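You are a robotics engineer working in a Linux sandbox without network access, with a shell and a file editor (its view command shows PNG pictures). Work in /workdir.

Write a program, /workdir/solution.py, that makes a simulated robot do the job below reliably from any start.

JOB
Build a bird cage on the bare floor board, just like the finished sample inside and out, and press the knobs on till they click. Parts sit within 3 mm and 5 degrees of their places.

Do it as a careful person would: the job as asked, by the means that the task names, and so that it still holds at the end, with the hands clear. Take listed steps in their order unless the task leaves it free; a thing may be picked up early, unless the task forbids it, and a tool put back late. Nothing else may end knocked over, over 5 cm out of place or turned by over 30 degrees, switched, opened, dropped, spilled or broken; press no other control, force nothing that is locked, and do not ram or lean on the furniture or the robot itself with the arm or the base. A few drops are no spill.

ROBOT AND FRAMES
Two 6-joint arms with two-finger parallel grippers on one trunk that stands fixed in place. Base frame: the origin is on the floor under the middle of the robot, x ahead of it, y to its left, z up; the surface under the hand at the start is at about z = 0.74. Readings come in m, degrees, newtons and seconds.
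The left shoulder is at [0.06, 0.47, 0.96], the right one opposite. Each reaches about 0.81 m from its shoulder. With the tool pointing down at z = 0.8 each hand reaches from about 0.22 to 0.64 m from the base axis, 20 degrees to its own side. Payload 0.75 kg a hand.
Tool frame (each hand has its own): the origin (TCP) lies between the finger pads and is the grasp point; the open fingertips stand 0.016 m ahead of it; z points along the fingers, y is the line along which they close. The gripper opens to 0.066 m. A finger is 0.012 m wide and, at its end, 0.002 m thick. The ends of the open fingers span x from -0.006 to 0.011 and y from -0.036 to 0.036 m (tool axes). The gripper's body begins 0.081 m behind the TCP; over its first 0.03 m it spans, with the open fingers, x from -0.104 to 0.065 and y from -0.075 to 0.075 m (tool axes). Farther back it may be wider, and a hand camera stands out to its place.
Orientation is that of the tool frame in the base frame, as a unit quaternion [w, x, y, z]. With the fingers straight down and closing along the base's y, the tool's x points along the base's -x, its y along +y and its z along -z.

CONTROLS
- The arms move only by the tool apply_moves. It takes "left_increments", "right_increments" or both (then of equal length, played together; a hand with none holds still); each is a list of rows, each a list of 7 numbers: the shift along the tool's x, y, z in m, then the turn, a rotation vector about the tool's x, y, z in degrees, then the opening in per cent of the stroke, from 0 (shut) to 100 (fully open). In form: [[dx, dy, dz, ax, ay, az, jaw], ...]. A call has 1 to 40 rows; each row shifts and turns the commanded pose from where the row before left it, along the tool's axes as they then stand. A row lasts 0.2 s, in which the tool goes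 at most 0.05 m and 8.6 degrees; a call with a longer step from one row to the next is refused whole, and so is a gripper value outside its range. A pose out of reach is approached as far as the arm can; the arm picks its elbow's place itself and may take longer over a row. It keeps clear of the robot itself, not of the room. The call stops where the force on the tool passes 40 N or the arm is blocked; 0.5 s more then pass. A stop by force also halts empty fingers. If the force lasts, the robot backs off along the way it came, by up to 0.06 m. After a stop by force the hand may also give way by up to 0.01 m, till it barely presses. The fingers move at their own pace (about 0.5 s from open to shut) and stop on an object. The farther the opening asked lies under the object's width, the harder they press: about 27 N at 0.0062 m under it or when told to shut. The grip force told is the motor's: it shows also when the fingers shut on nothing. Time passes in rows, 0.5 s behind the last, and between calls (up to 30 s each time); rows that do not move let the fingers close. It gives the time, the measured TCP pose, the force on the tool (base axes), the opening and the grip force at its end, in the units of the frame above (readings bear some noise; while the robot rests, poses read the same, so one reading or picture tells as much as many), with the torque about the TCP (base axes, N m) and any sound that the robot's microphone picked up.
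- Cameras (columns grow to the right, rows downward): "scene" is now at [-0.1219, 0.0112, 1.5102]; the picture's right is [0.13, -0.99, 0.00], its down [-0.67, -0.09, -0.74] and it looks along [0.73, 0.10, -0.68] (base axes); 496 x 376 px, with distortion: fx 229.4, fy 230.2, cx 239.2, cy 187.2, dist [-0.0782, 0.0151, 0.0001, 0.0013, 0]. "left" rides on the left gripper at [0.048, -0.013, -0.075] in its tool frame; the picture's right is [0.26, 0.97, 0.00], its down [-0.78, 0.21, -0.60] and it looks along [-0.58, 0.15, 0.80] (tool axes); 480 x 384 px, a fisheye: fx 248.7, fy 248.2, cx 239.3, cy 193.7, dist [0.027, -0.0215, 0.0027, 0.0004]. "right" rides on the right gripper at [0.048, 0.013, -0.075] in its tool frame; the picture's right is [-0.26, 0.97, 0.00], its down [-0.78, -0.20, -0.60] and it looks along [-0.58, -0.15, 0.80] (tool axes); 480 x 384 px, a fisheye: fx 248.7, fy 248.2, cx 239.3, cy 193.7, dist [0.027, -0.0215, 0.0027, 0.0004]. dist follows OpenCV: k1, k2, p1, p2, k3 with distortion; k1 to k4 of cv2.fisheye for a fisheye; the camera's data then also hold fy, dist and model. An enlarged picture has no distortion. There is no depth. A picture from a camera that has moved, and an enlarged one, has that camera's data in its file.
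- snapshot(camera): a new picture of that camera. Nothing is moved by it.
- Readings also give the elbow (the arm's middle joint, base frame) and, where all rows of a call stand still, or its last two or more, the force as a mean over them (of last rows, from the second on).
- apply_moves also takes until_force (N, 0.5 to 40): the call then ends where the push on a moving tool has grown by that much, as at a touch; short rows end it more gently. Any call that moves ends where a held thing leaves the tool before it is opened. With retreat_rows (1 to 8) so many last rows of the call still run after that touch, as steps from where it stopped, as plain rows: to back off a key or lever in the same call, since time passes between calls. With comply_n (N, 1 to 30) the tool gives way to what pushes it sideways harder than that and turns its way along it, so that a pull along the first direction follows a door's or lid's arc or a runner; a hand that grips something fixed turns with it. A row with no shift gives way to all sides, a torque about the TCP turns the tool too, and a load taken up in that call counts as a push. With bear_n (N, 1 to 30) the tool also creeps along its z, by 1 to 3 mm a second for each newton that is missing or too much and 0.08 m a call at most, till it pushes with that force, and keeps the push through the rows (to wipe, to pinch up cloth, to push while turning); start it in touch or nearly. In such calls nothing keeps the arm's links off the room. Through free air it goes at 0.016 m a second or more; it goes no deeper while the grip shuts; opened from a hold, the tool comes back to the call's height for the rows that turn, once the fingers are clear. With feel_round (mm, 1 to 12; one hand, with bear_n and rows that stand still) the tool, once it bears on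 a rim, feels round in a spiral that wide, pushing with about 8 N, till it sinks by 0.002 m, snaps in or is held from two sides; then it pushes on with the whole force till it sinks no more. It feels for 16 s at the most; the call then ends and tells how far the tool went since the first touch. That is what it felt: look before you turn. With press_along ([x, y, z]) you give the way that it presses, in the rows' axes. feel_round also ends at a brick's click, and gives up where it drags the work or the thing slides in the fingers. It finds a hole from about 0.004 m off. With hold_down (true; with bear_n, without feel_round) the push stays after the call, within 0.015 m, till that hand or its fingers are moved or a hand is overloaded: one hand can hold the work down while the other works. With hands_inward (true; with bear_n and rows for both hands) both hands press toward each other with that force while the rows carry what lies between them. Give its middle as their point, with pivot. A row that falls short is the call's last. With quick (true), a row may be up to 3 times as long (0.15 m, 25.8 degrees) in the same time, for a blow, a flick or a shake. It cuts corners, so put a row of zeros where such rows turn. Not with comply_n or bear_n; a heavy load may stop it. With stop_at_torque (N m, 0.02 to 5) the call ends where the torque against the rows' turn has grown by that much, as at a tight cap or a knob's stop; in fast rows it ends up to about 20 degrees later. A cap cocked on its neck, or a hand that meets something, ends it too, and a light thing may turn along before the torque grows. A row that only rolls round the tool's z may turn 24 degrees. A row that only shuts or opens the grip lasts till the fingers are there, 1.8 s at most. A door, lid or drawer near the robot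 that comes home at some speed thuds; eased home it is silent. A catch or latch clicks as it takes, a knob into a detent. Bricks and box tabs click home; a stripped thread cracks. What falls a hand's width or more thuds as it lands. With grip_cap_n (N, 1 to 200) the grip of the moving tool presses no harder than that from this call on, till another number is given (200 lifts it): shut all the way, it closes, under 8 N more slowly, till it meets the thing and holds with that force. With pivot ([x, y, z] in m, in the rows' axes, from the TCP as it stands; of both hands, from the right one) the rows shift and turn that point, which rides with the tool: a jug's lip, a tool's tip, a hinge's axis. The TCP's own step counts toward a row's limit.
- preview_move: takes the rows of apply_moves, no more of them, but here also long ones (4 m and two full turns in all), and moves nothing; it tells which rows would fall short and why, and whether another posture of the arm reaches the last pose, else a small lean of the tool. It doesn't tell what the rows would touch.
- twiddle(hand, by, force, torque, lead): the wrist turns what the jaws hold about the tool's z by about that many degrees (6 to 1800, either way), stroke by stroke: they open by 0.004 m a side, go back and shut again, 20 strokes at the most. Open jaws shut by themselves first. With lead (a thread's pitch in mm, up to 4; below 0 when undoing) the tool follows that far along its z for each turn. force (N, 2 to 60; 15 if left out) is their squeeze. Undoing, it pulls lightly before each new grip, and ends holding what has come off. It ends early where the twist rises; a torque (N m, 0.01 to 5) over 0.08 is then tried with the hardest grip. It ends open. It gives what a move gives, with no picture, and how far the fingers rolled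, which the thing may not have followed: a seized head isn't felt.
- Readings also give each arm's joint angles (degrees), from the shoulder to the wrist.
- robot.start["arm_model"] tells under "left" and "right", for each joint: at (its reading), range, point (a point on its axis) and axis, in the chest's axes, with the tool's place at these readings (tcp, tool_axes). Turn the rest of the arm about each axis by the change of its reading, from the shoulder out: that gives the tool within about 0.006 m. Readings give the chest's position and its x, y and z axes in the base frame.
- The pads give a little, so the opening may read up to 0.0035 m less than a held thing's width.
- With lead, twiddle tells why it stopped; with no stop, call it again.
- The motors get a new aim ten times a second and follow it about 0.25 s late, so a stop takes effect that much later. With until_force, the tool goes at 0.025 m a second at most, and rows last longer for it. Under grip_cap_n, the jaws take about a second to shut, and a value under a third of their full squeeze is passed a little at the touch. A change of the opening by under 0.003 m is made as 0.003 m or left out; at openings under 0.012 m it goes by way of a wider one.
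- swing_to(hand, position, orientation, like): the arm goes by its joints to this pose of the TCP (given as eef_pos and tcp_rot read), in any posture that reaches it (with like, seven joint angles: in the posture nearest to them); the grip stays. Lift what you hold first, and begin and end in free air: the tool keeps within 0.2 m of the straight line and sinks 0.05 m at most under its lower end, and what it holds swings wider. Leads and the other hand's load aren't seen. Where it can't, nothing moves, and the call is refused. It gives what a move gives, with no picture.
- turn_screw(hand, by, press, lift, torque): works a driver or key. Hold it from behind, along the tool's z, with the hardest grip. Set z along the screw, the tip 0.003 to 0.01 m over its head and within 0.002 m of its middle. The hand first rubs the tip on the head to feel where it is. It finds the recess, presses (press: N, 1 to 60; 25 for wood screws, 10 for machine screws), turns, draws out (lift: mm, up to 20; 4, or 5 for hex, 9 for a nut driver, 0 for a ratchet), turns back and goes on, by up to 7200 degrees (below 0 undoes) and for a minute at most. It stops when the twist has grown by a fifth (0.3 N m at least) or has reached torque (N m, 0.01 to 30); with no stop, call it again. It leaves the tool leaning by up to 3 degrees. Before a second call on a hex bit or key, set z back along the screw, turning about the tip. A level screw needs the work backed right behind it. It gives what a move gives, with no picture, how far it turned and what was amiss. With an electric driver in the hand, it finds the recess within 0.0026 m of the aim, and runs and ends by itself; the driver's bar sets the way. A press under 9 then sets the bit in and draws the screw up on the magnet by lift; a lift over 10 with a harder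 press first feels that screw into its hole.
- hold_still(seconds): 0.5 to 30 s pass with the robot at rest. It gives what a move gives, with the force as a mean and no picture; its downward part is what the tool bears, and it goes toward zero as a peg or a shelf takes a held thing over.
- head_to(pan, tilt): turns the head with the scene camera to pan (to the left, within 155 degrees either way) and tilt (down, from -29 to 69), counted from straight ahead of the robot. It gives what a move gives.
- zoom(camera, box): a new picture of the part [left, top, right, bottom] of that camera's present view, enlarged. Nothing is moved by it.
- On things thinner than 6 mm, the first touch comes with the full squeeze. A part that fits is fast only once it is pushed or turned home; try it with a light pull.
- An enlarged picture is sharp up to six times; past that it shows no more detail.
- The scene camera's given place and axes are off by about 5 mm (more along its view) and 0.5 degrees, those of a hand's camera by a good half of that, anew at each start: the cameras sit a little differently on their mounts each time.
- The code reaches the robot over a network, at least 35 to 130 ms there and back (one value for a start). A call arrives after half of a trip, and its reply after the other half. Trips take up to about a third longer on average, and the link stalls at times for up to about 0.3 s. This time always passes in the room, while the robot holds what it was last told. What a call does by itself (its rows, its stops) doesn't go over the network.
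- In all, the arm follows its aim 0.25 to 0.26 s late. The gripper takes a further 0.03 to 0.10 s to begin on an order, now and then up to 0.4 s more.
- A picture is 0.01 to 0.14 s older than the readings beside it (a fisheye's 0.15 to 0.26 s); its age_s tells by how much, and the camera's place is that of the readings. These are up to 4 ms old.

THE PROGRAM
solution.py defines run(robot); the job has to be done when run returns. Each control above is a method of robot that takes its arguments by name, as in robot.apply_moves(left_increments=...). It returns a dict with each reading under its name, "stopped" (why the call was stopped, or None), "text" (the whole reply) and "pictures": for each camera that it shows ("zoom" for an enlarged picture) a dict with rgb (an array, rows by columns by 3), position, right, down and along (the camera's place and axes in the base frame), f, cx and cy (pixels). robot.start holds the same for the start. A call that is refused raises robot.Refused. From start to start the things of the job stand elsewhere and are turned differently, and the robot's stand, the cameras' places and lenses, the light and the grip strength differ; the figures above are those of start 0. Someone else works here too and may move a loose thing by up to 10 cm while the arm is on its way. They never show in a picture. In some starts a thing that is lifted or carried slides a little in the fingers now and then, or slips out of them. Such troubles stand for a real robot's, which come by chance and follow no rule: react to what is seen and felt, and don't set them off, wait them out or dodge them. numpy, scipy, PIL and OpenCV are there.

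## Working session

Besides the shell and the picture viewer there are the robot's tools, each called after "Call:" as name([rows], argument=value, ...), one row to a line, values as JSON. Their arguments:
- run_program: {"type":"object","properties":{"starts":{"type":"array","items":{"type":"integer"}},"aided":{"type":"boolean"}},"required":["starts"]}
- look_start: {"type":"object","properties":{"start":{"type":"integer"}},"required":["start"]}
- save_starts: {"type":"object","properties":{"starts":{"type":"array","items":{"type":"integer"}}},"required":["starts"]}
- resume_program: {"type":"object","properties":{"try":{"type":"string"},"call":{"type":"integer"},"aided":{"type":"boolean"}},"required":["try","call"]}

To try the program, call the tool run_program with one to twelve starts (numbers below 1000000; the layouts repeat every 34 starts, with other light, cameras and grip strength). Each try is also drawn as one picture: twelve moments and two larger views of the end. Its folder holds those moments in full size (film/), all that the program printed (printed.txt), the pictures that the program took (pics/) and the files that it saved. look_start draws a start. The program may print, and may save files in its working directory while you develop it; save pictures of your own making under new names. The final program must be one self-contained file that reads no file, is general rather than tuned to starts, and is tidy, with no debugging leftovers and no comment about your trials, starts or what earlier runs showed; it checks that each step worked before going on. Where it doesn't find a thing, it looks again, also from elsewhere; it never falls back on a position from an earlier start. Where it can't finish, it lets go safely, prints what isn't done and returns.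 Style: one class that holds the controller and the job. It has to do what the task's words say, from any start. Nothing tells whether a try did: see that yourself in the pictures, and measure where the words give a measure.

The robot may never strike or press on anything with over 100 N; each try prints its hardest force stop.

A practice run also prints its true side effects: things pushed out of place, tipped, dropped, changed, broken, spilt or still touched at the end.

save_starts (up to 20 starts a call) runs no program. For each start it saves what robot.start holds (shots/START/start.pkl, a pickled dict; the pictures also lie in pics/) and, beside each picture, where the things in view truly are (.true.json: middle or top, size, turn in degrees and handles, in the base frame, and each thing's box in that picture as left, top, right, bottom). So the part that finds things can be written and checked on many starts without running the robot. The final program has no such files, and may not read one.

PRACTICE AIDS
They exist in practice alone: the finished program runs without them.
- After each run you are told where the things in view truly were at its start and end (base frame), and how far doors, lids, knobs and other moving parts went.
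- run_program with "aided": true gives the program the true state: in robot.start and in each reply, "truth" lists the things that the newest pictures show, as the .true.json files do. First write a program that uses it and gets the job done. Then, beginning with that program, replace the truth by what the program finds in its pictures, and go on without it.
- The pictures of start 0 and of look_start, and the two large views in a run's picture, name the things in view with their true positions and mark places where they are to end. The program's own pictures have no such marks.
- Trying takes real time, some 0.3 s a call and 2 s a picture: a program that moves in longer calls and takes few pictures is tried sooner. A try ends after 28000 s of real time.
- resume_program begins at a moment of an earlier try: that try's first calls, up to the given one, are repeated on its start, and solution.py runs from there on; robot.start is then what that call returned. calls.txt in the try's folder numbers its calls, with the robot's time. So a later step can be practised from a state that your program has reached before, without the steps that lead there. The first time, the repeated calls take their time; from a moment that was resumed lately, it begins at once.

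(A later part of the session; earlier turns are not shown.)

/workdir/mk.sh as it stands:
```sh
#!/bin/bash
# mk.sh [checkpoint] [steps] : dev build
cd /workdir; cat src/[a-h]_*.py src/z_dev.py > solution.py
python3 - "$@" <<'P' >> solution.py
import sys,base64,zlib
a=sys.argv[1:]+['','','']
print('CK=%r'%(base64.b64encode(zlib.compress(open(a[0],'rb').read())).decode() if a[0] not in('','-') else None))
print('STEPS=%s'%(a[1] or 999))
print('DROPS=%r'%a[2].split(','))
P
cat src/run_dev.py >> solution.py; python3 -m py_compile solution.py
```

```bash
cd /workdir && cat src/c_vision.py
```

```text
# ---------------------------------------------------------------- fitting shapes to pictures

# Each stuff's hue as (log red/green, log blue/green): over-exposed, pale and deep, and the leeway round these.
HUES = {GREEN: ([(-0.10, -0.12), (-0.17, -0.19), (-0.25, -0.27)], 0.045),
        BROWN: ([(0.17, -0.27), (0.27, -0.17), (0.66, -0.68)], 0.07),
        PALE: ([(-0.02, -0.25), (0.17, -0.40), (0.22, -0.65)], 0.07),
        RED: ([(0.35, -0.11), (0.72, -0.14), (1.08, -0.28)], 0.10),
        TEAL: ([(-0.25, -0.06), (-0.45, -0.09), (-0.70, -0.10)], 0.07),
        DARK: ([(-0.04, -0.10), (-0.04, -0.10), (-0.04, 0.04)], 0.09)}
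TABLE_HUE = np.array([-0.20, -0.22])


def hue_distances():
    """A table of how many leeways each hue lies from each stuff, for plain and for over-exposed pixels."""
    grid = np.stack(np.meshgrid(*[np.arange(-128, 128) / 80] * 2, indexing="ij"), -1)
    table = np.zeros((2, 256, 256, 8), np.float32)
    for stuff, (corners, leeway) in HUES.items():
        washed, plain = [np.linalg.norm(grid[:, :, None] - np.linspace(a, b, 16), axis=-1).min(-1) / leeway
                         for a, b in zip(corners, corners[1:])]
        table[0, ..., stuff], table[1, ..., stuff] = plain, np.minimum(plain, washed)
    return table


HUE_DISTANCES = hue_distances()


def lens_pose(lens):
    axes = Rotation.from_matrix(np.array([lens["right"], lens["down"], lens["along"]], float).T)
    return pose(lens["position"], axes.as_matrix())


def project(lens, points):
    """Pixels of points that are given in the camera's frame."""
    x, y, z = np.atleast_2d(points).T
    k = lens.get("dist")
    if lens.get("model") == "fisheye":
        r = np.hypot(x, y) + 1e-12
        t = np.arctan2(r, z)
        gain = t * (1 + k[0] * t ** 2 + k[1] * t ** 4 + k[2] * t ** 6 + k[3] * t ** 8) / r
        x, y = x * gain, y * gain
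    else:
        x, y = x / np.maximum(z, 1e-3), y / np.maximum(z, 1e-3)
        if lens.get("model") == "radial":
            r = x * x + y * y
            gain = 1 + k[0] * r + k[1] * r * r
            x, y = (x * gain + 2 * k[2] * x * y + k[3] * (r + 2 * x * x),
                    y * gain + k[2] * (r + 2 * y * y) + 2 * k[3] * x * y)
    return np.stack([lens["f"] * x + lens["cx"], lens.get("fy", lens["f"]) * y + lens["cy"]], 1)


def sight_lines(view, uv):
    """The rays through pixels, in the base frame."""
    lens = view.lens
    matrix = np.array([[lens["f"], 0, lens["cx"]], [0, lens.get("fy", lens["f"]), lens["cy"]], [0, 0, 1]])
    undo = cv2.fisheye.undistortPoints if lens.get("model") == "fisheye" else cv2.undistortPoints
    plain = undo(np.asarray(uv, float).reshape(-1, 1, 2), matrix, np.array(lens.get("dist", np.zeros(4)), float))
    return unit(np.c_[plain.reshape(-1, 2), np.ones(len(plain))]) @ world(view.camera)[:3, :3].T


def pixels(view, points):
    return project(view.lens, apply(inv(world(view.camera)), np.atleast_2d(points)))


def hues(colours):
    logs = np.log(colours + 4.0)
    return logs[..., [0, 2]] - logs[..., 1:2]


def likeness(colours, tint):
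    """How well each colour goes with each stuff, from 0 to 1, along a new last axis."""
    level = colours.max(-1)
    index = np.clip(np.rint((hues(colours) - tint) * 80) + 128, 0, 255).astype(int)
    far = HUE_DISTANCES[(level > 235).astype(int), index[..., 0], index[..., 1]] / (0.9 + 12 / (level[..., None] + 8))
    like = 1 / (1 + np.square(far * far / 4))
    like[..., DARK] *= level < 150
    return like


def colour_cast(view):
    """How the table's hue in a picture differs from the usual one; None if too little of it shows."""
    colours = cv2.blur(view.rgb, (5, 5))[2::6, 2::6]
    rows, columns = np.indices(colours.shape[:2]) * 6 + 2
    rays, eye = sight_lines(view, np.c_[columns.ravel(), rows.ravel()]), world(view.camera)[:3, 3]
    spots = eye + rays * ((TABLE_Z - eye[2]) / np.minimum(rays[:, 2:], -0.01))
    colours = colours.reshape(-1, 3)
    hue = hues(colours)
    table = (np.abs(spots[:, 0] - 0.55) < 0.25) & (np.abs(spots[:, 1]) < 0.5) & (np.abs(colours[:, 1] - 140) < 90)
    table &= (hue[:, 0] < -0.04) & (hue[:, 1] < -0.08) & (hue.sum(1) < -0.24) & (hue.sum(1) > -0.65)
    return np.median(hue[table], 0) - TABLE_HUE if table.sum() > 100 else None


def table_edge(view):
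    """The table's front edge, as the line that gives x from y."""
    xs, ys = np.arange(0.17, 0.6, 0.003), np.arange(-0.36, 0.4, 0.008)
    spots = np.array([(x, y, TABLE_Z - 0.025) for y in ys for x in xs])
    uv = pixels(view, spots).reshape(len(ys), len(xs), 2).astype(np.float32)
    green = likeness(cv2.remap(view.rgb, uv, None, cv2.INTER_LINEAR), view.camera.tint)[..., GREEN] > 0.4
    fronts = xs[ndimage.binary_opening(green, np.ones((3, 5))).argmax(1)]
    half = len(ys) // 2
    slope = np.median((fronts[-half:] - fronts[:half]) / (ys[-half:] - ys[:half]))
    return np.poly1d([slope, np.median(fronts - slope * ys)])


def cast(things, eye, rays):
    """What rays from the eye meet first: depth, stuff, tone, normal and the thing's number."""
    depth = np.where(rays[:, 2] < -0.05, (TABLE_Z - eye[2]) / np.minimum(rays[:, 2], -0.05), 9.0) + 0.02
    stuff, tone = np.full(len(rays), ANY), np.ones(len(rays))
    normal, owner = np.tile(UP, (len(rays), 1)), np.full(len(rays), -1)
    for number, thing in enumerate(things):
        T = world(thing)
        start, ways = (eye - T[:3, 3]) @ T[:3, :3], rays @ T[:3, :3]
        for part in thing.shape.pieces:
            towards = part.middle - start
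            outside = towards @ towards - part.half @ part.half
            near = ways @ towards > (np.sqrt(outside) if outside > 0 else -9)
            near = np.flatnonzero(near & (owner == number) if part.cut else near)
            if not len(near):
                continue
            slope = ways[near] @ part.planes[:, :3].T + 1e-15
            reach = -(part.planes[:, :3] @ start + part.planes[:, 3]) / slope
            ins, outs = np.where(slope < 0, reach, -np.inf), np.where(slope > 0, reach, np.inf)
            enter, leave = ins.max(1), outs.min(1)
            if part.cut:
                hit = (enter < depth[near] + 1e-6) & (depth[near] < leave)
                found, faces = leave[hit], -part.planes[outs[hit].argmin(1), :3]
            else:
                hit = (enter < leave) & (enter > 0) & (enter < depth[near])
                found, faces = enter[hit], part.planes[ins[hit].argmax(1), :3]
            hit = near[hit]
            depth[hit], normal[hit], owner[hit] = found, faces @ T[:3, :3].T, number
            stuff[hit], tone[hit] = part.stuff, part.tone
    return SimpleNamespace(depth=depth, stuff=stuff, tone=tone * (1 + 0.25 * normal[:, 2]), normal=normal, owner=owner)


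def outline(view, thing, gap):
    """Points along a thing's edges that face the camera, some pixels apart, with the edges' directions."""
    T = world(thing)
    eye = apply(inv(T), world(view.camera)[:3, 3])
    ends = []
    for part in thing.shape.pieces:
        a, b, first, second = part.edges.transpose(1, 0, 2)
        facing = [np.sum(n * (eye - a), 1) > 0 for n in (first, second)]
        sharp = (np.sum(first * second, 1) < 0.8) & (part.stuff != DARK)
        shows = sharp if part.cut else (facing[0] != facing[1]) | (sharp & facing[0])
        ends.append(part.edges[shows & (part.stuff != ROUGH), :2])
    a, b = np.concatenate(ends).transpose(1, 0, 2)
    ray = (a + b) / 2 - eye
    span = np.minimum(length(np.cross(b - a, ray)) / np.sum(ray * ray, 1) * view.lens["f"], 1500)
    total = np.cumsum(span)
    along = np.arange(gap / 2, span.sum(), gap)
    edge = np.searchsorted(total, along)
    part = (total[edge] - along) / span[edge]
    return apply(T, a[edge] + (b - a)[edge] * part[:, None]), unit(b - a)[edge] @ T[:3, :3].T


def in_picture(view, points, margin=4):
    eye = world(view.camera)
    uv = pixels(view, points)
    inside = np.all((uv > margin) & (uv < np.array(view.rgb.shape[1::-1]) - 1 - margin), 1)
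    return inside & (unit(points - eye[:3, 3]) @ eye[:3, 2] > 0.5)


def edge_marks(view, things, targets, most=600):
    """The targets' edge points that ought to show in the picture, with the stuff on either side of each."""
    eye = world(view.camera)[:3, 3]
    found = []
    for number, thing in enumerate(targets):
        points, ways = outline(view, thing, 3.0)
        keep = np.flatnonzero(in_picture(view, points)) if len(points) else np.zeros(0, int)
        keep = keep[::1 + len(keep) // most]
        found.append((points[keep], ways[keep], np.full(len(keep), number)))
    points, ways, target = map(np.concatenate, zip(*found))
    if not len(points):
        return None
    depth, across, uv = length(points - eye), unit(np.cross(points - eye, ways)), pixels(view, points)
    tangent = unit(pixels(view, points + 1e-5 * ways) - uv)
    normal = tangent[:, ::-1] * (1, -1)
    gain = np.sum((pixels(view, points + 1e-5 * across) - uv) * normal, 1) / 1e-5
    step = across / np.where(np.abs(gain) < 1, 1, gain)[:, None]
    beside = np.concatenate([points - 1.5 * step, points + 1.5 * step, points - 1e-5 * across, points + 1e-5 * across])
    hits = cast(things, eye, unit(beside - eye))
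    left, right, inner, outer = [SimpleNamespace(**{key: value[k * len(points):(k + 1) * len(points)]
                                                    for key, value in vars(hits).items()}) for k in range(4)]
    seen = (np.abs(inner.depth - depth) < 0.0015) | (np.abs(outer.depth - depth) < 0.0015)
    seen &= np.minimum(inner.depth, outer.depth) > depth - 0.0015
    same, contrast = left.stuff == right.stuff, np.log(right.tone / left.tone)
    seen &= ~same | (np.sum(left.normal * right.normal, 1) < 0.8) | (np.abs(contrast) > 0.2) \
        | (np.abs(left.depth - right.depth) > 0.02)
    seen &= np.minimum(left.stuff, right.stuff) < DARK
    for side in (left, right):
        seen &= (side.stuff != ROUGH) | (side.depth > depth + 0.01)
    if not seen.any():
        return None
    sides = np.stack([left.stuff, right.stuff])[:, seen] % ROUGH
    sides[(sides == TEAL) & (sides[::-1] == BROWN)] = ANY  # the glossy cup mirrors the board
    return SimpleNamespace(view=view, points=points[seen], push=(across * gain[:, None])[seen], uv=uv[seen],
                           tangent=tangent[seen], normal=normal[seen], target=target[seen], contrast=contrast[seen],
                           sides=sides)


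def find_edges(marks, reach):
    """Score each pixel within reach across each mark as the edge that the mark stands for."""
    view, rows = marks.view, np.arange(len(marks.uv))
    offsets = np.arange(-reach - 3, reach + 4)
    line = marks.uv[:, None] + offsets[:, None] * marks.normal[:, None]
    profile = sum(cv2.remap(view.rgb, (line + k * marks.tangent[:, None]).astype(np.float32), None, cv2.INTER_LINEAR,
                            borderMode=cv2.BORDER_REPLICATE) for k in (-1.3, 0, 1.3)) / 3
    change = (profile[:, 2:] - profile[:, :-2]) / (profile[:, 2:] + profile[:, :-2] + 50).mean(2, keepdims=True)
    light = change.mean(2)
    strength = np.sqrt(light ** 2 + 3 * change.var(2))
    before, peak, after = strength[:, 1:-3], strength[:, 2:-2], strength[:, 3:-1]
    score = np.clip((peak - 0.012) / (peak + 0.03), 0, 1) * (peak >= before) * (peak > after)
    like, same = likeness(profile, view.camera.tint), (marks.sides[0] == marks.sides[1])[:, None]
    for own, rival, window in ((*marks.sides, slice(1, -5)), (*marks.sides[::-1], slice(5, -1))):
        unlike = 1 - np.where(rival == DARK, 0.5, 0.8)[:, None] * like[rows, :, rival] * ~same
        score *= np.where((own == ANY)[:, None], unlike, like[rows, :, own])[:, window]
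    wrong_way = (light[:, 2:-2] * marks.contrast[:, None] < 0) & (np.abs(marks.contrast[:, None]) > 0.25)
    marks.score = score * np.where(same, np.where(wrong_way, 0.15, 0.6), 1.0)
    marks.place = offsets[3:-3] + 0.5 * (after - before) / np.maximum(2 * peak - after - before, 1e-6) * (score > 0)


def sensitivity(belief, marks, targets):
    """Pixels that each mark moves across its edge for each of the belief's entries."""
    rates = np.hstack([marks.push, np.cross(marks.points, marks.push)])
    out, camera = np.zeros((len(rates), len(belief.cov))), leverage(belief, marks.view.camera)
    for number, thing in enumerate(targets):
        out[marks.target == number] = rates[marks.target == number] @ (leverage(belief, thing) - camera)
    return out


def best_guess(J, score, chance):
    """The step, within the deviations, that lays most marks on edges: a narrowing random search."""
    reach = score.shape[1] // 2
    pick = chance.permutation(len(J))[:350]
    J, score = J[pick], score[pick]
    size, axes = np.linalg.svd(J / np.sqrt(len(J)), full_matrices=False)[1:]
    axes, size = axes[size > 0.5][:9].T, size[size > 0.5][:9]
    if not len(size):
        return np.zeros(J.shape[1])
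    moves, rows = (J @ axes).astype(np.float32), np.arange(len(J)) * (2 * reach + 3)
    tries, blur = 1.3 * chance.standard_normal((2500, len(size))), max(size.max() / 4, 1.0)
    tries[0] = 0
    while True:
        width = int(2 * blur)
        kernel = -0.5 * (np.arange(-width, width + 1)[None] / blur) ** 2
        field = np.exp(ndimage.grey_dilation(np.log(score + 1e-4), structure=kernel, mode="constant", cval=-9))
        field = np.pad(field, ((0, 0), (1, 1))).ravel()
        at = np.clip(np.rint(tries.astype(np.float32) @ moves.T).astype(int) + reach + 1, 0, 2 * reach + 2)
        best = tries[np.argsort(0.002 * np.sum(tries ** 2, 1) - field[rows + at].mean(1))[:25]]
        if blur <= 0.8:
            return axes @ best[0]
        jitter = chance.standard_normal((1000, len(size))) * np.minimum(blur / size, 0.7)
        tries = np.vstack([best, np.tile(best, (40, 1)) + jitter * chance.uniform(0.2, 1, (1000, 1))])
        blur = max(blur * 0.65, 0.8)


def shares(marks, targets):
    """Weights that keep one target in one picture from counting for more than some dozens of marks."""
    group = np.concatenate([k * len(targets) + m.target for k, m in enumerate(marks)])
    return np.minimum(1, 40 / np.bincount(group)[group])


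def fit(belief, views, things, targets):
    """Update the belief so that the targets' edges lie on those in the pictures; tell how well each one matches."""
    values, axes = np.linalg.eigh(belief.cov)
    root = (axes * np.sqrt(np.abs(values)))[:, values > 1e-13]
    starts = remember(belief)[0]
    past, information = np.zeros(root.shape[1]), np.eye(root.shape[1])
    for stage, blurs in (("search", (1.5, 1.0)), ("wide", (2.5, 1.8, 1.2, 1.0)), ("close", (1.0, 0.8, 0.7, 0.7))):
        marks = [m for m in (edge_marks(view, things, targets) for view in views) if m]
        if not marks:
            break
        J = np.vstack([sensitivity(belief, m, targets) for m in marks]) @ root
        reach = {"wide": 7, "close": 4}.get(stage) or int(np.clip(3 * np.percentile(length(J), 85), 5, 90))
        for m in marks:
            find_edges(m, reach)
        score, place = np.vstack([m.score for m in marks]), np.vstack([m.place for m in marks])
        step = best_guess(J, score, np.random.default_rng(0)) if stage == "search" else np.zeros(len(past))
        share, rows = shares(marks, targets), np.arange(len(J))
        for blur in blurs:
            nearness = score * np.exp(-0.5 * ((place - (J @ step)[:, None]) / blur) ** 2)
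            chosen = nearness.argmax(1)
            weight = nearness[rows, chosen] * share / blur ** 2
            information = J.T @ (J * weight[:, None]) + np.eye(len(past))
            step = np.linalg.solve(information, J.T @ (weight * place[rows, chosen]) - past)
        past = past + step
        for (thing, start), twist in zip(starts, (root @ past).reshape(-1, 6)):
            thing.local = start @ pose(twist[:3], rot(twist[3:]))
    belief.cov = root @ np.linalg.solve(information, root.T)
    hits, target = np.zeros(0), np.zeros(0, int)
    if marks:
        hits = np.any((score > 0.1) & (np.abs(place - (J @ step)[:, None]) < 1.2), 1)
        target = np.concatenate([m.target for m in marks])
    return SimpleNamespace(match={t.name: hits[target == k].sum() / (np.sum(target == k) + 3) for k, t in enumerate(targets)},
                           count={t.name: np.sum(target == k) for k, t in enumerate(targets)},
                           overall=hits.sum() / (len(hits) + 10), strain=float(length(past)))


def fair_match(thing):
    """The share of a thing's edges that has to be found; the glossy cup and a knob in the fingers show few."""
    return {"cup": 0.24, "knob": 0.28}.get(thing.kind, 0.4)


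def unexplained(view, things):
    """The picture's likeness to each stuff, but for what the known things and the robot cover."""
    rows, columns = np.indices(view.rgb[::3, ::3].shape[:2]) * 3 + 1
    rays = sight_lines(view, np.c_[columns.ravel(), rows.ravel()])
    stuff = cast(things, world(view.camera)[:3, 3], rays).stuff.reshape(rows.shape)
    like = likeness(cv2.blur(view.rgb, (2, 2)), view.camera.tint)
    for kind in (BROWN, PALE, RED, TEAL):
        known = np.kron(ndimage.binary_dilation(stuff == kind), np.ones((3, 3), bool))
        like[..., kind] *= 1 - 0.8 * known[:like.shape[0], :like.shape[1]]
    return like


def likely_poses(views, likes, group, starts, freedom, chance, count=4):
    """Poses, the likeliest first and each with its worth, in which a group of things falls on its own colours.

    The group rides on its first thing. Each start pose is moved level onto such a colour in the first view; the best
    are then varied along and about those of the base's axes that are free.
    """
    parts = [(part, inv(world(group[0])) @ world(thing)) for thing in group for part in thing.shape.pieces
             if not part.cut and part.stuff != ROUGH]
    areas, stuffs = np.array([(part.area, part.stuff) for part, _ in parts]).T
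    weights = areas / np.sqrt((stuffs[:, None] == stuffs) @ areas)
    drawn = [parts[k] for k in chance.choice(len(parts), 160, p=weights / weights.sum())]
    points = np.array([apply(T, chance.dirichlet(np.full(len(part.points), 2 / len(part.points))) @ part.points)
                       for part, T in drawn])
    stuff, middle, size = np.array([part.stuff for part, _ in drawn]), points.mean(0), np.ptp(points, axis=0).max()
    points, tries, eye = points - middle, starts @ pose(middle), world(views[0].camera)[:3, 3]
    anchors, inside = chance.integers(len(points), size=len(tries)), np.zeros(len(tries), bool)
    for kind in np.unique(stuff):
        (rows, columns), own = np.nonzero(likes[0][..., kind] > 0.5), np.flatnonzero(stuff[anchors] == kind)
        if len(rows):
            rays = sight_lines(views[0], np.c_[columns, rows][chance.integers(len(rows), size=len(own))])
            arms = np.einsum("nij,nj->ni", tries[own, :3, :3], points[anchors[own]])
            reach = (tries[own, 2, 3] + arms[:, 2] - eye[2]) / np.minimum(rays[:, 2], -0.01)
            tries[own, :3, 3] = eye + rays * reach[:, None] - arms
            inside[own] = np.all((tries[own, :2, 3] > WORK_AREA[0]) & (tries[own, :2, 3] < WORK_AREA[1]), 1)
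    tries, best = tries[inside][:5000], []
    for blur in (0.05, 0.035, 0.02, 0.012, 0.006):
        if not len(tries):
            return []
        spots = (points @ tries[:, :3, :3].transpose(0, 2, 1) + tries[:, None, :3, 3]).reshape(-1, 3)
        worth = -0.15 * np.abs(tries[:, 2, :3]).min(1)  # things come to rest with one of their axes level
        for view, like in zip(views, likes):
            scale = view.lens["f"] / np.median(length(tries[:, :3, 3] - world(view.camera)[:3, 3]))
            field = np.pad(cv2.GaussianBlur(like, (0, 0), max(blur * size * scale, 0.5)), ((1, 1), (1, 1), (0, 0)))
            u, v = np.clip(np.rint(pixels(view, spots) + 1), 0, np.array(field.shape[1::-1]) - 1).astype(int).T
            worth += field[v, u, np.tile(stuff, len(tries))].reshape(len(tries), -1).mean(1) / len(views)
        best = []
        while len(best) < 3 * count and worth.max() > 0.15:
            best.append((tries[worth.argmax()], worth.max()))
            near = length(tries[:, :3, 3] - best[-1][0][:3, 3]) < 0.15 * size + 0.01
            worth[near & (np.sum(tries[:, :3, :3] * best[-1][0][:3, :3], (1, 2)) > (2.7 if size > 0.05 else -2))] = 0
        tries = np.repeat(np.reshape([T for T, _ in best], (-1, 4, 4)), 150, 0)
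        jitter = chance.standard_normal((len(tries), 6)) * np.repeat([size, 2], 3) * blur * freedom
        jitter[::150] = 0
        tries[:, :3, 3] += jitter[:, :3]
        tries[:, :3, :3] = Rotation.from_rotvec(jitter[:, 3:]).as_matrix() @ tries[:, :3, :3] if best else 0
    return [(T @ pose(-middle), worth) for T, worth in best[:count]]
```

```bash
cd /workdir && ./mk.sh && echo ok; cat sim_out.txt | tail -n +9 | cut -c1-260
```

```text
ok
 8 15 (0.38,0.02,0) 42s > k3L2.1 PbR2.5 cupR2.4 p2R1.1 p4R0.2 p5R0.1 p3R0.2 perch1R0.2 nv s2L0.1 s1L0.9 long4L0.1 door3L1.5 roofR0.4 k3L2.4 k1L2.7 k4R2.9 k2R3.0 | 
 9 15 (0.44,0.02,15) 47s HbL2.4 > k3L2.9 PbL1.6 cupR3.7 p2L2.4 perch1R0.1 p4R0.2 p5R0.2 p3R0.4 s2L0.2 s1L1.0 ~ door3L2.7 door3R0.0 door3R0.3 ~ long4L3.4 long4R0.0 long4R0.4 roofR0.3 k1L2.4 k4L2.5 k3L2.6 ~ k2L6.3 k2R0.0 k2R0.8 | 
```

```bash
cd /workdir && ./mk.sh - 1
```

```text
(no output)
```

Call:
run_program(starts=[0,48,56])

```text
start 0: the program ran to its end; ended at 49 s after 28 calls; force stops 0; side effects: none; picture: runs/023_start0/film.png
truly, at the start (base frame, m): cage floor board middle [0.523, 0.126, 0.75], turned 91.0 degrees; cage post middle [0.352, -0.177, 0.84], turned -89.0 degrees; cage post middle [0.353, -0.227, 0.84], turned -89.0 degrees; cage post middle [0.354, -0.277, 0.84], turned -89.0 degrees; cage post middle [0.355, -0.327, 0.84], turned -89.0 degrees; short cage wall middle [0.458, 0.393, 0.822], turned -68.0 degrees; short cage wall middle [0.523, 0.42, 0.822], turned -68.0 degrees; cage door wall middle [0.587, 0.446, 0.822], turned -68.0 degrees; long cage wall middle [0.652, 0.472, 0.822], turned -68.0 degrees; bird perch middle [0.351, -0.127, 0.788], turned -89.0 degrees; seed cup middle [0.439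, -0.093, 0.756], turned -95.0 degrees; cage roof middle [0.523, -0.326, 0.76], turned 77.0 degrees; corner knob middle [0.281, 0.193, 0.75], turned -108.0 degrees; corner knob middle [0.262, -0.024, 0.75], turned -94.0 degrees; corner knob middle [0.373, 0.426, 0.75], turned 6.0 degrees; corner knob middle [0.289, -0.181, 0.75], turned -85.0 degrees
truly, at the end (base frame, m): cage floor board middle [0.523, 0.126, 0.75], turned 91.0 degrees; cage post middle [0.352, -0.177, 0.84], turned -89.0 degrees; cage post middle [0.353, -0.227, 0.84], turned -89.0 degrees; cage post middle [0.354, -0.277, 0.84], turned -89.0 degrees; cage post middle [0.355, -0.327, 0.84], turned -89.0 degrees; short cage wall middle [0.458, 0.393, 0.822], turned -68.0 degrees; short cage wall middle [0.523, 0.42, 0.822], turned -68.0 degrees; cage door wall middle [0.587, 0.446, 0.822], turned -68.0 degrees; long cage wall middle [0.652, 0.472, 0.822], turned -68.0 degrees; bird perch middle [0.351, -0.127, 0.788], turned -89.0 degrees; seed cup middle [0.439, -0.093, 0.756], turned -95.0 degrees; cage roof middle [0.523, -0.326, 0.76], turned 77.0 degrees; corner knob middle [0.281, 0.193, 0.75], turned -108.0 degrees; corner knob middle [0.262, -0.024, 0.75], turned -94.0 degrees; corner knob middle [0.373, 0.426, 0.75], turned 6.0 degrees; corner knob middle [0.289, -0.181, 0.75], turned -85.0 degrees
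0.8s
  [24@18] match scene ok knob 4:0.85/56 all 0.76 strain 0.4 moved [ 1.33 -0.26  0.  ] [-0.   -0.   -0.87] 0.0s
  [25@20] match left ok board:0.81/300 S:0.90/171 perch 1/S:0.69/32 all 0.79 strain 3.0 moved [ 0.23 -1.05  0.  ] [-0.    0.   -0.06] 0.4s
  [26@22] match left ok board:0.77/299 S:0.88/140 perch 1/S:0.00/0 all 0.82 strain 3.7 moved [-0.32 -0.1  -0.  ] [-0.   -0.    0.22] 0.3s
  [27@25] match left ok board:0.81/298 S:0.82/64 perch 1/S:0.00/0 all 0.83 strain 3.3 moved [ 0.22 -0.07 -0.  ] [-0.   -0.   -0.03] 0.2s
  [28@27] match left ok board:0.88/260 S:0.85/190 perch 1/S:0.00/0 all 0.83 strain 3.3 moved [-0.02  0.12 -0.  ] [-0.   -0.   -0.03] 0.2s
END 0 clicked 0 fails 0 cpu 12

start 48: the program ran to its end; ended at 49 s after 28 calls; force stops 0; side effects: none; picture: runs/023_start48/film.png
truly, at the start (base frame, m): cage floor board middle [0.467, 0.064, 0.75], turned -88.0 degrees; cage post middle [0.357, -0.253, 0.84], turned -80.0 degrees; cage post middle [0.365, -0.302, 0.84], turned -80.0 degrees; cage post middle [0.374, -0.351, 0.84], turned -80.0 degrees; cage post middle [0.383, -0.401, 0.84], turned -80.0 degrees; short cage wall middle [0.326, 0.391, 0.822], turned -91.0 degrees; short cage wall middle [0.396, 0.39, 0.822], turned -91.0 degrees; cage door wall middle [0.466, 0.39, 0.822], turned -91.0 degrees; long cage wall middle [0.536, 0.389, 0.822], turned -91.0 degrees; bird perch middle [0.348, -0.204, 0.788], turned -80.0 degrees; seed cup middle [0.61, 0.018, 0.756], turned -24.0 degrees; cage roof middle [0.57, -0.235, 0.76], turned -99.0 degrees; corner knob middle [0.384, 0.229, 0.75], turned 134.0 degrees; corner knob middle [0.272, 0.309, 0.75], turned -53.0 degrees; corner knob middle [0.285, 0.159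, 0.75], turned -165.0 degrees; corner knob middle [0.327, 0.025, 0.75], turned -170.0 degrees
truly, at the end (base frame, m): cage floor board middle [0.467, 0.064, 0.75], turned -88.0 degrees; cage post middle [0.357, -0.253, 0.84], turned -80.0 degrees; cage post middle [0.365, -0.302, 0.84], turned -80.0 degrees; cage post middle [0.374, -0.351, 0.84], turned -80.0 degrees; cage post middle [0.383, -0.401, 0.84], turned -80.0 degrees; short cage wall middle [0.326, 0.391, 0.822], turned -91.0 degrees; short cage wall middle [0.396, 0.39, 0.822], turned -91.0 degrees; cage door wall middle [0.466, 0.39, 0.822], turned -91.0 degrees; long cage wall middle [0.536, 0.389, 0.822], turned -91.0 degrees; bird perch middle [0.348, -0.204, 0.788], turned -80.0 degrees; seed cup middle [0.61, 0.018, 0.756], turned -24.0 degrees; cage roof middle [0.57, -0.235, 0.76], turned -99.0 degrees; corner knob middle [0.384, 0.229, 0.75], turned 134.0 degrees; corner knob middle [0.272, 0.309, 0.75], turned -53.0 degrees; corner knob middle [0.285, 0.159, 0.75], turned -165.0 degrees; corner knob middle [0.327, 0.025, 0.75], turned -170.0 degrees
50.5 ] -50 0.7s
  [24@18] match scene ok knob 4:0.91/40 all 0.78 strain 0.4 moved [1.08 0.09 0.  ] [ 0.   -0.   -2.77] 0.0s
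  [25@20] match left ok board:0.81/282 S:0.86/129 perch 1/S:0.50/37 all 0.71 strain 4.2 moved [-1.46  0.13  0.  ] [ 0.  -0.   0.2] 0.5s
  [26@22] match left ok board:0.90/300 S:0.85/119 perch 1/S:0.65/23 all 0.75 strain 1.8 moved [-0.09  0.07 -0.  ] [-0. -0.  0.] 0.4s
  [27@24] match left ok board:0.84/315 S:0.74/43 perch 1/S:0.00/0 all 0.75 strain 3.2 moved [-0.2   0.23  0.  ] [-0.   -0.    0.05] 0.4s
  [28@26] match left ok board:0.87/266 S:0.86/98 perch 1/S:0.56/33 all 0.70 strain 2.1 moved [ 0.02  0.03 -0.  ] [-0.   -0.   -0.01] 0.3s
END 0 clicked 0 fails 0 cpu 13

start 56: the program ran to its end; ended at 49 s after 28 calls; force stops 0; side effects: none; picture: runs/023_start56/film.png
truly, at the start (base frame, m): cage floor board middle [0.576, 0.052, 0.75], turned -175.0 degrees; cage post middle [0.435, -0.207, 0.84], turned -95.0 degrees; cage post middle [0.431, -0.257, 0.84], turned -95.0 degrees; cage post middle [0.426, -0.307, 0.84], turned -95.0 degrees; cage post middle [0.422, -0.357, 0.84], turned -95.0 degrees; short cage wall middle [0.431, 0.355, 0.822], turned -96.0 degrees; short cage wall middle [0.5, 0.347, 0.822], turned -96.0 degrees; cage door wall middle [0.57, 0.34, 0.822], turned -96.0 degrees; long cage wall middle [0.64, 0.332, 0.822], turned -96.0 degrees; bird perch middle [0.439, -0.158, 0.788], turned -95.0 degrees; seed cup middle [0.378, -0.033, 0.756], turned -117.0 degrees; cage roof middle [0.655, -0.171, 0.76], turned 2.0 degrees; corner knob middle [0.471, 0.21, 0.75], turned 47.0 degrees; corner knob middle [0.38, 0.146, 0.75], turned 31.0 degrees; corner knob middle [0.591, 0.186, 0.75], turned -151.0 degrees; corner knob middle [0.355, -0.191, 0.75], turned 85.0 degrees
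truly, at the end (base frame, m): cage floor board middle [0.576, 0.052, 0.75], turned -175.0 degrees; cage post middle [0.435, -0.207, 0.84], turned -95.0 degrees; cage post middle [0.431, -0.257, 0.84], turned -95.0 degrees; cage post middle [0.426, -0.307, 0.84], turned -95.0 degrees; cage post middle [0.422, -0.357, 0.84], turned -95.0 degrees; short cage wall middle [0.431, 0.355, 0.822], turned -96.0 degrees; short cage wall middle [0.5, 0.347, 0.822], turned -96.0 degrees; cage door wall middle [0.57, 0.34, 0.822], turned -96.0 degrees; long cage wall middle [0.64, 0.332, 0.822], turned -96.0 degrees; bird perch middle [0.439, -0.158, 0.788], turned -95.0 degrees; seed cup middle [0.378, -0.033, 0.756], turned -117.0 degrees; cage roof middle [0.655, -0.171, 0.76], turned 2.0 degrees; corner knob middle [0.471, 0.21, 0.75], turned 47.0 degrees; corner knob middle [0.38, 0.146, 0.75], turned 31.0 degrees; corner knob middle [0.591, 0.186, 0.75], turned -151.0 degrees; corner knob middle [0.355, -0.191, 0.75], turned 85.0 degrees
52 0.7s
  [22@18] match scene ok knob 4:0.90/28 all 0.74 strain 0.2 moved [-0.58 -0.49  0.  ] [0.   0.   0.45] 0.0s
  [23@20] match left ok board:0.87/252 S:0.82/118 perch 1/S:0.56/6 all 0.82 strain 3.5 moved [-0.7  -0.15  0.  ] [ 0.   -0.    0.03] 0.5s
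  [24@22] match left ok board:0.89/279 S:0.71/62 perch 1/S:0.00/0 all 0.80 strain 2.3 moved [-0.08  0.07 -0.  ] [-0.    0.    0.07] 0.4s
  [25@25] match left ok board:0.92/283 S:0.93/109 perch 1/S:0.00/0 all 0.83 strain 4.4 moved [-0.07  0.17  0.  ] [-0.   -0.    0.05] 0.4s
  [26@27] match left ok board:0.84/253 S:0.64/114 perch 1/S:0.25/17 all 0.82 strain 2.3 moved [-0.02  0.06  0.  ] [-0.   -0.   -0.03] 0.3s
END 0 clicked 0 fails 0 cpu 13
```

```bash
cd /workdir && cat dev.py | head -80; grep "best_of" runs/023_start48/printed.txt | cut -c1-130; ls shots | wc -l; ls shots/0
```

```text
import pickle,sys,time,glob,json
exec(''.join(open(f).read() for f in sorted(glob.glob('/workdir/src/[a-h]_*.py'))+['/workdir/src/z_dev.py']))
from lay import layout
from mont import mont
_src=open('/workdir/dev_old.py').read()
exec(_src[_src.index('def cam_T'):_src.index('def draw(')]);exec(_src[_src.index('def pics('):])
class Refused(Exception): pass
def offline(s,cls=None):
    return (cls or CageBuilder)(SimpleNamespace(start=pickle.load(open(f'/workdir/shots/{s}/start.pkl','rb')),Refused=Refused))
def load(path,cls=None):
    d=(cls or CageBuilder).__new__(cls or CageBuilder);d.__dict__.update(pickle.load(open(path,'rb')))
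    for t in d.scenery(): t.shape=SHAPES.get(t.kind)
    [d.__dict__.setdefault(k, v) for k, v in dict(stale=False, fallen=[], pulls=0, setbacks=0).items()]
    return d
def draw_boxes(im,view,things,scale,col=(255,255,0)):
    for T,h in zip(*boxes_of(things)):
        C=np.array(list(itertools.product(*zip(-h,h))))
        for i in range(8):
            for j in(1,2,4):
                if not i&j:
                    X=apply(T,np.linspace(C[i],C[i|j],8));k=in_picture(view,X,-200)
                    if k.all(): cv2.polylines(im,[(((pixels(view,X)+.5)*scale-.5)*16).astype(np.int32)],False,col,1,cv2.LINE_AA,4)
    return im
def saved(run,k):
    "k-th picture from the end of a run, as lens"
    f=sorted(glob.glob(f'/workdir/runs/{run}/pics/*.png'))[k] if isinstance(k,int) else glob.glob(f'/workdir/runs/{run}/pics/{k}*.png')[0]
    l=json.load(open(f[:-3]+'json'));l['rgb']=cv2.imread(f)[...,::-1].copy();return l
def topview(d,extra=(),size=420,text=''):
    im=np.full((size*7//13,size,3),255,np.uint8);k=size/1.3
    P=lambda X:np.c_[(0.65-X[:,1])*k,(0.9-X[:,0])*k].astype(np.int32)
    for t,T,c in [(t,world(t),(0,0,200) if t.kind=='knob' else (0,0,0)) for t in d.things]+[(t,T,(0,160,0)) for t,T in extra]:
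        for M,h in zip(t.shape.middles,t.shape.halves): cv2.polylines(im,[cv2.convexHull(P(apply(T@M,CUBE*h)))],True,c,1)
        if t.kind=='board': cv2.circle(im,tuple(map(int,P(apply(T,[(0.052,0,0)]))[0])),6,c,1)
    cv2.polylines(im,[P(np.array([(d.edge(y),y,0) for y in(-.65,.65)]))],False,(200,0,0),1)
    cv2.putText(im,text,(3,12),0,.45,(0,0,0))
    return im
DROPS=[]
  [3@8] best_of scene board n=4 worth 112.10 at [478.33  63.66 750.  ] -88 0.1s
  [5@9] best_of scene S n=4 worth 169.57 at [811.05 100.91 750.  ] -102 0.5s
  [7@10] best_of scene postR n=4 worth 99.74 at [ 374.06 -303.66  750.  ] -80 0.3s
  [9@11] best_of scene wallR n=4 worth 244.94 at [438.13 389.49 755.  ] -90 0.3s
  [11@12] best_of scene roof n=4 worth 97.63 at [ 579.71 -236.27  760.5 ] -99 0.1s
  [13@13] best_of scene cup n=4 worth 11.18 at [623.42  21.02 756.  ] -167 0.1s
  [15@14] best_of scene knob 1 n=32 worth 11.77 at [396.85 229.6  750.5 ] 104 0.7s
  [17@15] best_of scene knob 2 n=32 worth 7.89 at [296.94 158.55 750.5 ] -167 0.7s
  [19@16] best_of scene knob 3 n=32 worth 7.89 at [339.14  24.21 750.5 ] -172 0.8s
  [21@17] best_of scene knob 4 n=0 worth 0.00 at [  0.    0.  750.5] 0 0.0s
  [22@17] best_of scene knob 4 n=0 worth 0.00 at [  0.    0.  750.5] 0 0.0s
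  [23@17] best_of scene knob 4 n=32 worth 10.40 at [281.59 309.59 750.5 ] -50 0.7s
34
pics
start.pkl
```

```bash
cd /workdir && ./mk.sh
```

```text
(no output)
```

Call:
run_program(starts=[70,43,45,54,57,58,59,60,61,62,63,66])

```text
start 70: the program ran to its end; ended at 585 s after 374 calls; force stops 0; side effects: none; picture: runs/024_start70/film.png
truly, at the start (base frame, m): cage floor board middle [0.561, -0.05, 0.75], turned -90.0 degrees; cage post middle [0.444, -0.325, 0.84], turned -104.0 degrees; cage post middle [0.432, -0.373, 0.84], turned -104.0 degrees; cage post middle [0.419, -0.422, 0.84], turned -104.0 degrees; cage post middle [0.407, -0.47, 0.84], turned -104.0 degrees; short cage wall middle [0.483, 0.218, 0.822], turned -89.0 degrees; short cage wall middle [0.553, 0.219, 0.822], turned -89.0 degrees; cage door wall middle [0.623, 0.219, 0.822], turned -89.0 degrees; long cage wall middle [0.693, 0.22, 0.822], turned -89.0 degrees; bird perch middle [0.457, -0.276, 0.788], turned -104.0 degrees; seed cup middle [0.396, -0.17, 0.756], turned -88.0 degrees; cage roof middle [0.71, -0.288, 0.76], turned 4.0 degrees; corner knob middle [0.558, 0.374, 0.75], turned -33.0 degrees; corner knob middle [0.411, 0.077, 0.75], turned -93.0 degrees; corner knob middle [0.44, 0.006, 0.75], turned 95.0 degrees; corner knob middle [0.571, 0.117, 0.75], turned -44.0 degrees
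truly, at the end (base frame, m): cage floor board middle [0.435, -0.077, 0.75], turned -90.0 degrees; cage post middle [0.511, 0.03, 0.84], turned 90.0 degrees; cage post middle [0.376, -0.185, 0.84], turned 0.0 degrees; cage post middle [0.511, -0.186, 0.84], turned 90.0 degrees; cage post middle [0.376, 0.031, 0.84], turned 0.0 degrees; short cage wall middle [0.483, 0.218, 0.822], turned -89.0 degrees; short cage wall middle [0.553, 0.219, 0.822], turned -89.0 degrees; cage door wall middle [0.623, 0.219, 0.822], turned -89.0 degrees; long cage wall middle [0.693, 0.22, 0.822], turned -89.0 degrees; bird perch middle [0.443, -0.033, 0.788], turned -90.0 degrees; seed cup middle [0.444, -0.129, 0.762], turned 53.0 degrees; cage roof middle [0.71, -0.288, 0.76], turned 4.0 degrees; corner knob middle [0.558, 0.374, 0.75], turned -33.0 degrees; corner knob middle [0.425, 0.413, 0.75], turned -160.0 degrees; corner knob middle [0.423, 0.521, 0.75], turned -167.0 degrees; corner knob middle [0.571, 0.117, 0.75], turned -44.0 degrees
 line 2390, in traced
    try: step(*a)
         ~~~~^^^^
  File "solution.py", line 2250, in next_step
    plan = self.leaning_post()
  File "solution.py", line 2203, in leaning_post
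    how = handling("post", 8, 20, 0, [(0, 0, PEG_TOP - 8)], heading(off) + np.array((-120, -90, -60, 60, 90, 120)),
                   range(0, 76, 15), leaning(20, 80), lift=5)
  File "solution.py", line 852, in handling
    for point, upright, azimuth, tilt, roll in itertools.product(points, uprights, azimuths, tilts, (0, 180)):
                                               ~~~~~~~~~~~~~~~~~^^^^^^^^^^^^^^^^^^^^^^^^^^^^^^^^^^^^^^^^^^^^^
TypeError: 'int' object is not iterable
END 6 clicked 0 fails 1 cpu 109

start 43: the program did not end by itself; ended at 86 s after 43 calls; force stops 0; side effects: none; picture: runs/024_start43/film.png
truly, at the start (base frame, m): cage floor board middle [0.561, 0.058, 0.75], turned 29.0 degrees; cage post middle [0.405, -0.19, 0.84], turned -88.0 degrees; cage post middle [0.407, -0.239, 0.84], turned -88.0 degrees; cage post middle [0.409, -0.289, 0.84], turned -88.0 degrees; cage post middle [0.411, -0.339, 0.84], turned -88.0 degrees; short cage wall middle [0.494, 0.386, 0.822], turned -96.0 degrees; short cage wall middle [0.564, 0.379, 0.822], turned -96.0 degrees; cage door wall middle [0.633, 0.372, 0.822], turned -96.0 degrees; long cage wall middle [0.703, 0.365, 0.822], turned -96.0 degrees; bird perch middle [0.403, -0.14, 0.788], turned -88.0 degrees; seed cup middle [0.328, -0.197, 0.756], turned -28.0 degrees; cage roof middle [0.637, -0.245, 0.76], turned -31.0 degrees; corner knob middle [0.404, 0.377, 0.75], turned -61.0 degrees; corner knob middle [0.331, 0.155, 0.75], turned -129.0 degrees; corner knob middle [0.334, 0.056, 0.75], turned -49.0 degrees; corner knob middle [0.487, 0.233, 0.75], turned 34.0 degrees
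truly, at the end (base frame, m): cage floor board middle [0.561, 0.058, 0.75], turned 29.0 degrees; cage post middle [0.405, -0.19, 0.84], turned -88.0 degrees; cage post middle [0.407, -0.239, 0.84], turned -88.0 degrees; cage post middle [0.409, -0.289, 0.84], turned -88.0 degrees; cage post middle [0.411, -0.339, 0.84], turned -88.0 degrees; short cage wall middle [0.494, 0.386, 0.822], turned -96.0 degrees; short cage wall middle [0.564, 0.379, 0.822], turned -96.0 degrees; cage door wall middle [0.633, 0.372, 0.822], turned -96.0 degrees; long cage wall middle [0.703, 0.365, 0.822], turned -96.0 degrees; bird perch middle [0.403, -0.14, 0.788], turned -88.0 degrees; seed cup middle [0.328, -0.197, 0.756], turned -28.0 degrees; cage roof middle [0.637, -0.245, 0.76], turned -31.0 degrees; corner knob middle [0.404, 0.377, 0.75], turned -61.0 degrees; corner knob middle [0.331, 0.155, 0.75], turned -129.0 degrees; corner knob middle [0.334, 0.056, 0.75], turned -49.0 degrees; corner knob middle [0.487, 0.233, 0.75], turned 34.0 degrees
R:0.93/264 short wall 2/wallR:0.91/213 all 0.89 strain 0.5 moved [ 0.21 -0.62  0.  ] [ 0.    0.   -0.24] 0.2s
  [11@12] best_of scene roof n=4 worth 89.75 at [ 641.8  -245.97  760.5 ] -31 0.2s
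  [12@13] match scene ok roof:0.91/397 all 0.89 strain 0.2 moved [-1.11 -0.38  0.  ] [ 0.    0.   -0.28] 0.1s
  [13@13] best_of scene cup n=4 worth 30.09 at [ 328.35 -198.57  756.  ] -121 0.1s
  [14@14] match scene ok cup:0.84/152 all 0.80 strain 0.5 moved [ 1.58 -0.58  0.  ] [0.  0.  0.3] 0.0s
  [15@14] best_of scene knob 1 n=32 worth 13.17 at [335.05  54.58 750.5 ] -49 0.9s
  [16@15] match scene ok knob 1:0.86/69 all 0.78 strain 0.1 moved [ 0.11 -0.08  0.  ] [ 0.   -0.    0.48] 0.0s
  [17@15] best_of scene knob 2 n=32 worth 7.93 at [488.36 230.01 750.5 ] 37 0.9s
  [18@16] match scene ok knob 2:0.78/74 all 0.71 strain 0.6 moved [-0.48  1.77  0.  ] [-0.   -0.   -2.46] 0.0s
  [19@16] best_of scene knob 3 n=32 worth 7.89 at [332.6  153.72 750.5 ] -129 0.9s
  [20@17] match scene ok knob 3:0.93/39 all 0.80 strain 0.3 moved [-0.79 -0.12  0.  ] [-0.   -0.    0.32] 0.0s
  [21@17] best_of scene knob 4 n=0 worth 0.00 at [  0.    0.  750.5] 0 0.0s
  [22@17] best_of scene knob 4 n=0 worth 0.00 at [  0.    0.  750.5] 0 0.0s
  [23@17] best_of scene knob 4 n=32 worth 10.40 at [405.32 375.02 750.5 ] -48 0.9s
  [24@18] match scene ok knob 4:0.76/52 all 0.68 strain 0.3 moved [-0.55 -0.43  0.  ] [-0.   0.   4.1] 0.0s
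  [25@20] match left ok board:0.77/346 S:0.87/163 perch 1/S:0.76/34 all 0.77 strain 2.1 moved [-0.53  0.64 -0.  ] [-0.    0.    0.01] 0.5s
  [26@22] match left ok board:0.83/304 S:0.88/120 perch 1/S:0.00/0 all 0.81 strain 1.6 moved [ 0.1  -0.02  0.  ] [ 0.    0.   -0.04] 0.3s
  [27@25] match left ok board:0.85/291 S:0.87/105 perch 1/S:0.76/31 all 0.76 strain 2.4 moved [-0.02  0.02  0.  ] [0.   0.   0.01] 0.4s
  [28@27] match left ok board:0.89/276 S:0.90/174 perch 1/S:0.48/22 all 0.76 strain 2.1 moved [-0.11  0.21  0.  ] [0.   0.   0.05] 5.6s
  [29@33] match right ok board:0.80/255 S:0.87/148 perch 1/S:0.50/7 all 0.71 strain 0.7 moved [0.14 0.16 0.  ] [ 0.   -0.    0.02] 0.5s
  [30@35] match right ok board:0.74/330 S:0.80/96 perch 1/S:0.50/3 all 0.73 strain 1.9 moved [-0.17 -0.1   0.  ] [ 0.    0.   -0.06] 0.4s
  [31@37] match right ok board:0.87/194 S:0.81/155 perch 1/S:0.53/12 all 0.74 strain 2.1 moved [0.05 0.01 0.  ] [0.   0.   0.03] 0.4s
  [32@39] match right ok board:0.72/297 S:0.91/110 perch 1/S:0.61/38 all 0.67 strain 2.4 moved [0.07 0.12 0.  ] [ 0. -0. -0.] 0.5s

start 45: the program did not end by itself; ended at 81 s after 43 calls; force stops 0; side effects: none; picture: runs/024_start45/film.png
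truly, at the start (base frame, m): cage floor board middle [0.553, 0.139, 0.75], turned 90.0 degrees; cage post middle [0.392, -0.193, 0.84], turned -100.0 degrees; cage post middle [0.383, -0.242, 0.84], turned -100.0 degrees; cage post middle [0.374, -0.292, 0.84], turned -100.0 degrees; cage post middle [0.365, -0.341, 0.84], turned -100.0 degrees; short cage wall middle [0.389, 0.368, 0.822], turned -67.0 degrees; short cage wall middle [0.453, 0.396, 0.822], turned -67.0 degrees; cage door wall middle [0.517, 0.423, 0.822], turned -67.0 degrees; long cage wall middle [0.582, 0.451, 0.822], turned -67.0 degrees; bird perch middle [0.401, -0.144, 0.788], turned -100.0 degrees; seed cup middle [0.329, 0.166, 0.756], turned 64.0 degrees; cage roof middle [0.626, -0.176, 0.76], turned 90.0 degrees; corner knob middle [0.356, 0.251, 0.75], turned 63.0 degrees; corner knob middle [0.457, -0.038, 0.75], turned 144.0 degrees; corner knob middle [0.371, 0.021, 0.75], turned 7.0 degrees; corner knob middle [0.304, 0.315, 0.75], turned -117.0 degrees
truly, at the end (base frame, m): cage floor board middle [0.553, 0.139, 0.75], turned 90.0 degrees; cage post middle [0.392, -0.193, 0.84], turned -100.0 degrees; cage post middle [0.383, -0.242, 0.84], turned -100.0 degrees; cage post middle [0.374, -0.292, 0.84], turned -100.0 degrees; cage post middle [0.365, -0.341, 0.84], turned -100.0 degrees; short cage wall middle [0.389, 0.368, 0.822], turned -67.0 degrees; short cage wall middle [0.453, 0.396, 0.822], turned -67.0 degrees; cage door wall middle [0.517, 0.423, 0.822], turned -67.0 degrees; long cage wall middle [0.582, 0.451, 0.822], turned -67.0 degrees; bird perch middle [0.401, -0.144, 0.788], turned -100.0 degrees; seed cup middle [0.329, 0.166, 0.756], turned 64.0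 degrees; cage roof middle [0.626, -0.176, 0.76], turned 90.0 degrees; corner knob middle [0.356, 0.251, 0.75], turned 63.0 degrees; corner knob middle [0.457, -0.038, 0.75], turned 144.0 degrees; corner knob middle [0.371, 0.021, 0.75], turned 7.0 degrees; corner knob middle [0.304, 0.315, 0.75], turned -117.0 degrees
/490 short wall 2/wallR:0.92/329 all 0.90 strain 0.5 moved [-0.   -0.76  0.  ] [ 0.    0.   -0.28] 0.2s
  [11@12] best_of scene roof n=4 worth 96.53 at [ 625.23 -176.88  760.5 ] -90 0.1s
  [12@13] match scene ok roof:0.92/413 all 0.90 strain 0.4 moved [-2.42 -0.74  0.  ] [0.   0.   0.09] 0.1s
  [13@13] best_of scene cup n=4 worth 27.98 at [326.07 163.9  756.  ] 143 0.1s
  [14@14] match scene ok cup:0.78/132 all 0.74 strain 0.3 moved [-0.75 -0.26  0.  ] [ 0.    0.   -0.44] 0.0s
  [15@14] best_of scene knob 1 n=32 worth 8.30 at [352.61 248.53 750.5 ] 39 0.8s
  [16@15] match scene ok knob 1:0.84/70 all 0.76 strain 0.1 moved [0.1  0.34 0.  ] [ 0.   -0.   -0.93] 0.0s
  [17@15] best_of scene knob 2 n=32 worth 8.12 at [368.64  18.1  750.5 ] 7 0.8s
  [18@16] match scene ok knob 2:0.81/71 all 0.74 strain 0.1 moved [-0.15  0.09  0.  ] [ 0.  -0.   0.3] 0.0s
  [19@16] best_of scene knob 3 n=32 worth 7.33 at [454.74 -41.09 750.5 ] 143 0.8s
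  [20@17] match scene ok knob 3:0.92/36 all 0.78 strain 0.2 moved [-0.48  0.48  0.  ] [-0.   -0.    0.93] 0.0s
  [21@17] best_of scene knob 4 n=0 worth 0.00 at [  0.    0.  750.5] 0 0.0s
  [22@17] best_of scene knob 4 n=0 worth 0.00 at [  0.    0.  750.5] 0 0.0s
  [23@17] best_of scene knob 4 n=32 worth 6.20 at [301.65 313.61 750.5 ] -117 0.8s
  [24@18] match scene ok knob 4:0.92/36 all 0.78 strain 0.2 moved [-0.56 -0.6   0.  ] [-0.   -0.   -0.25] 0.0s
  [25@20] match left ok board:0.75/302 S:0.80/181 perch 1/S:0.60/32 all 0.67 strain 1.4 moved [ 0.04 -0.05 -0.  ] [-0.   -0.   -0.02] 0.4s
  [26@22] match left ok board:0.81/330 S:0.79/155 perch 1/S:0.75/45 all 0.75 strain 2.7 moved [ 0.34 -0.2   0.  ] [ 0.    0.   -0.16] 0.3s
  [27@24] match left ok board:0.87/258 S:0.79/147 perch 1/S:0.00/0 all 0.72 strain 2.7 moved [-0.03  0.1   0.  ] [0.   0.   0.01] 0.4s
  [28@27] match left ok board:0.86/290 S:0.74/212 perch 1/S:0.74/24 all 0.72 strain 6.2 moved [-0.11  0.13  0.  ] [0.   0.   0.07] 0.3s
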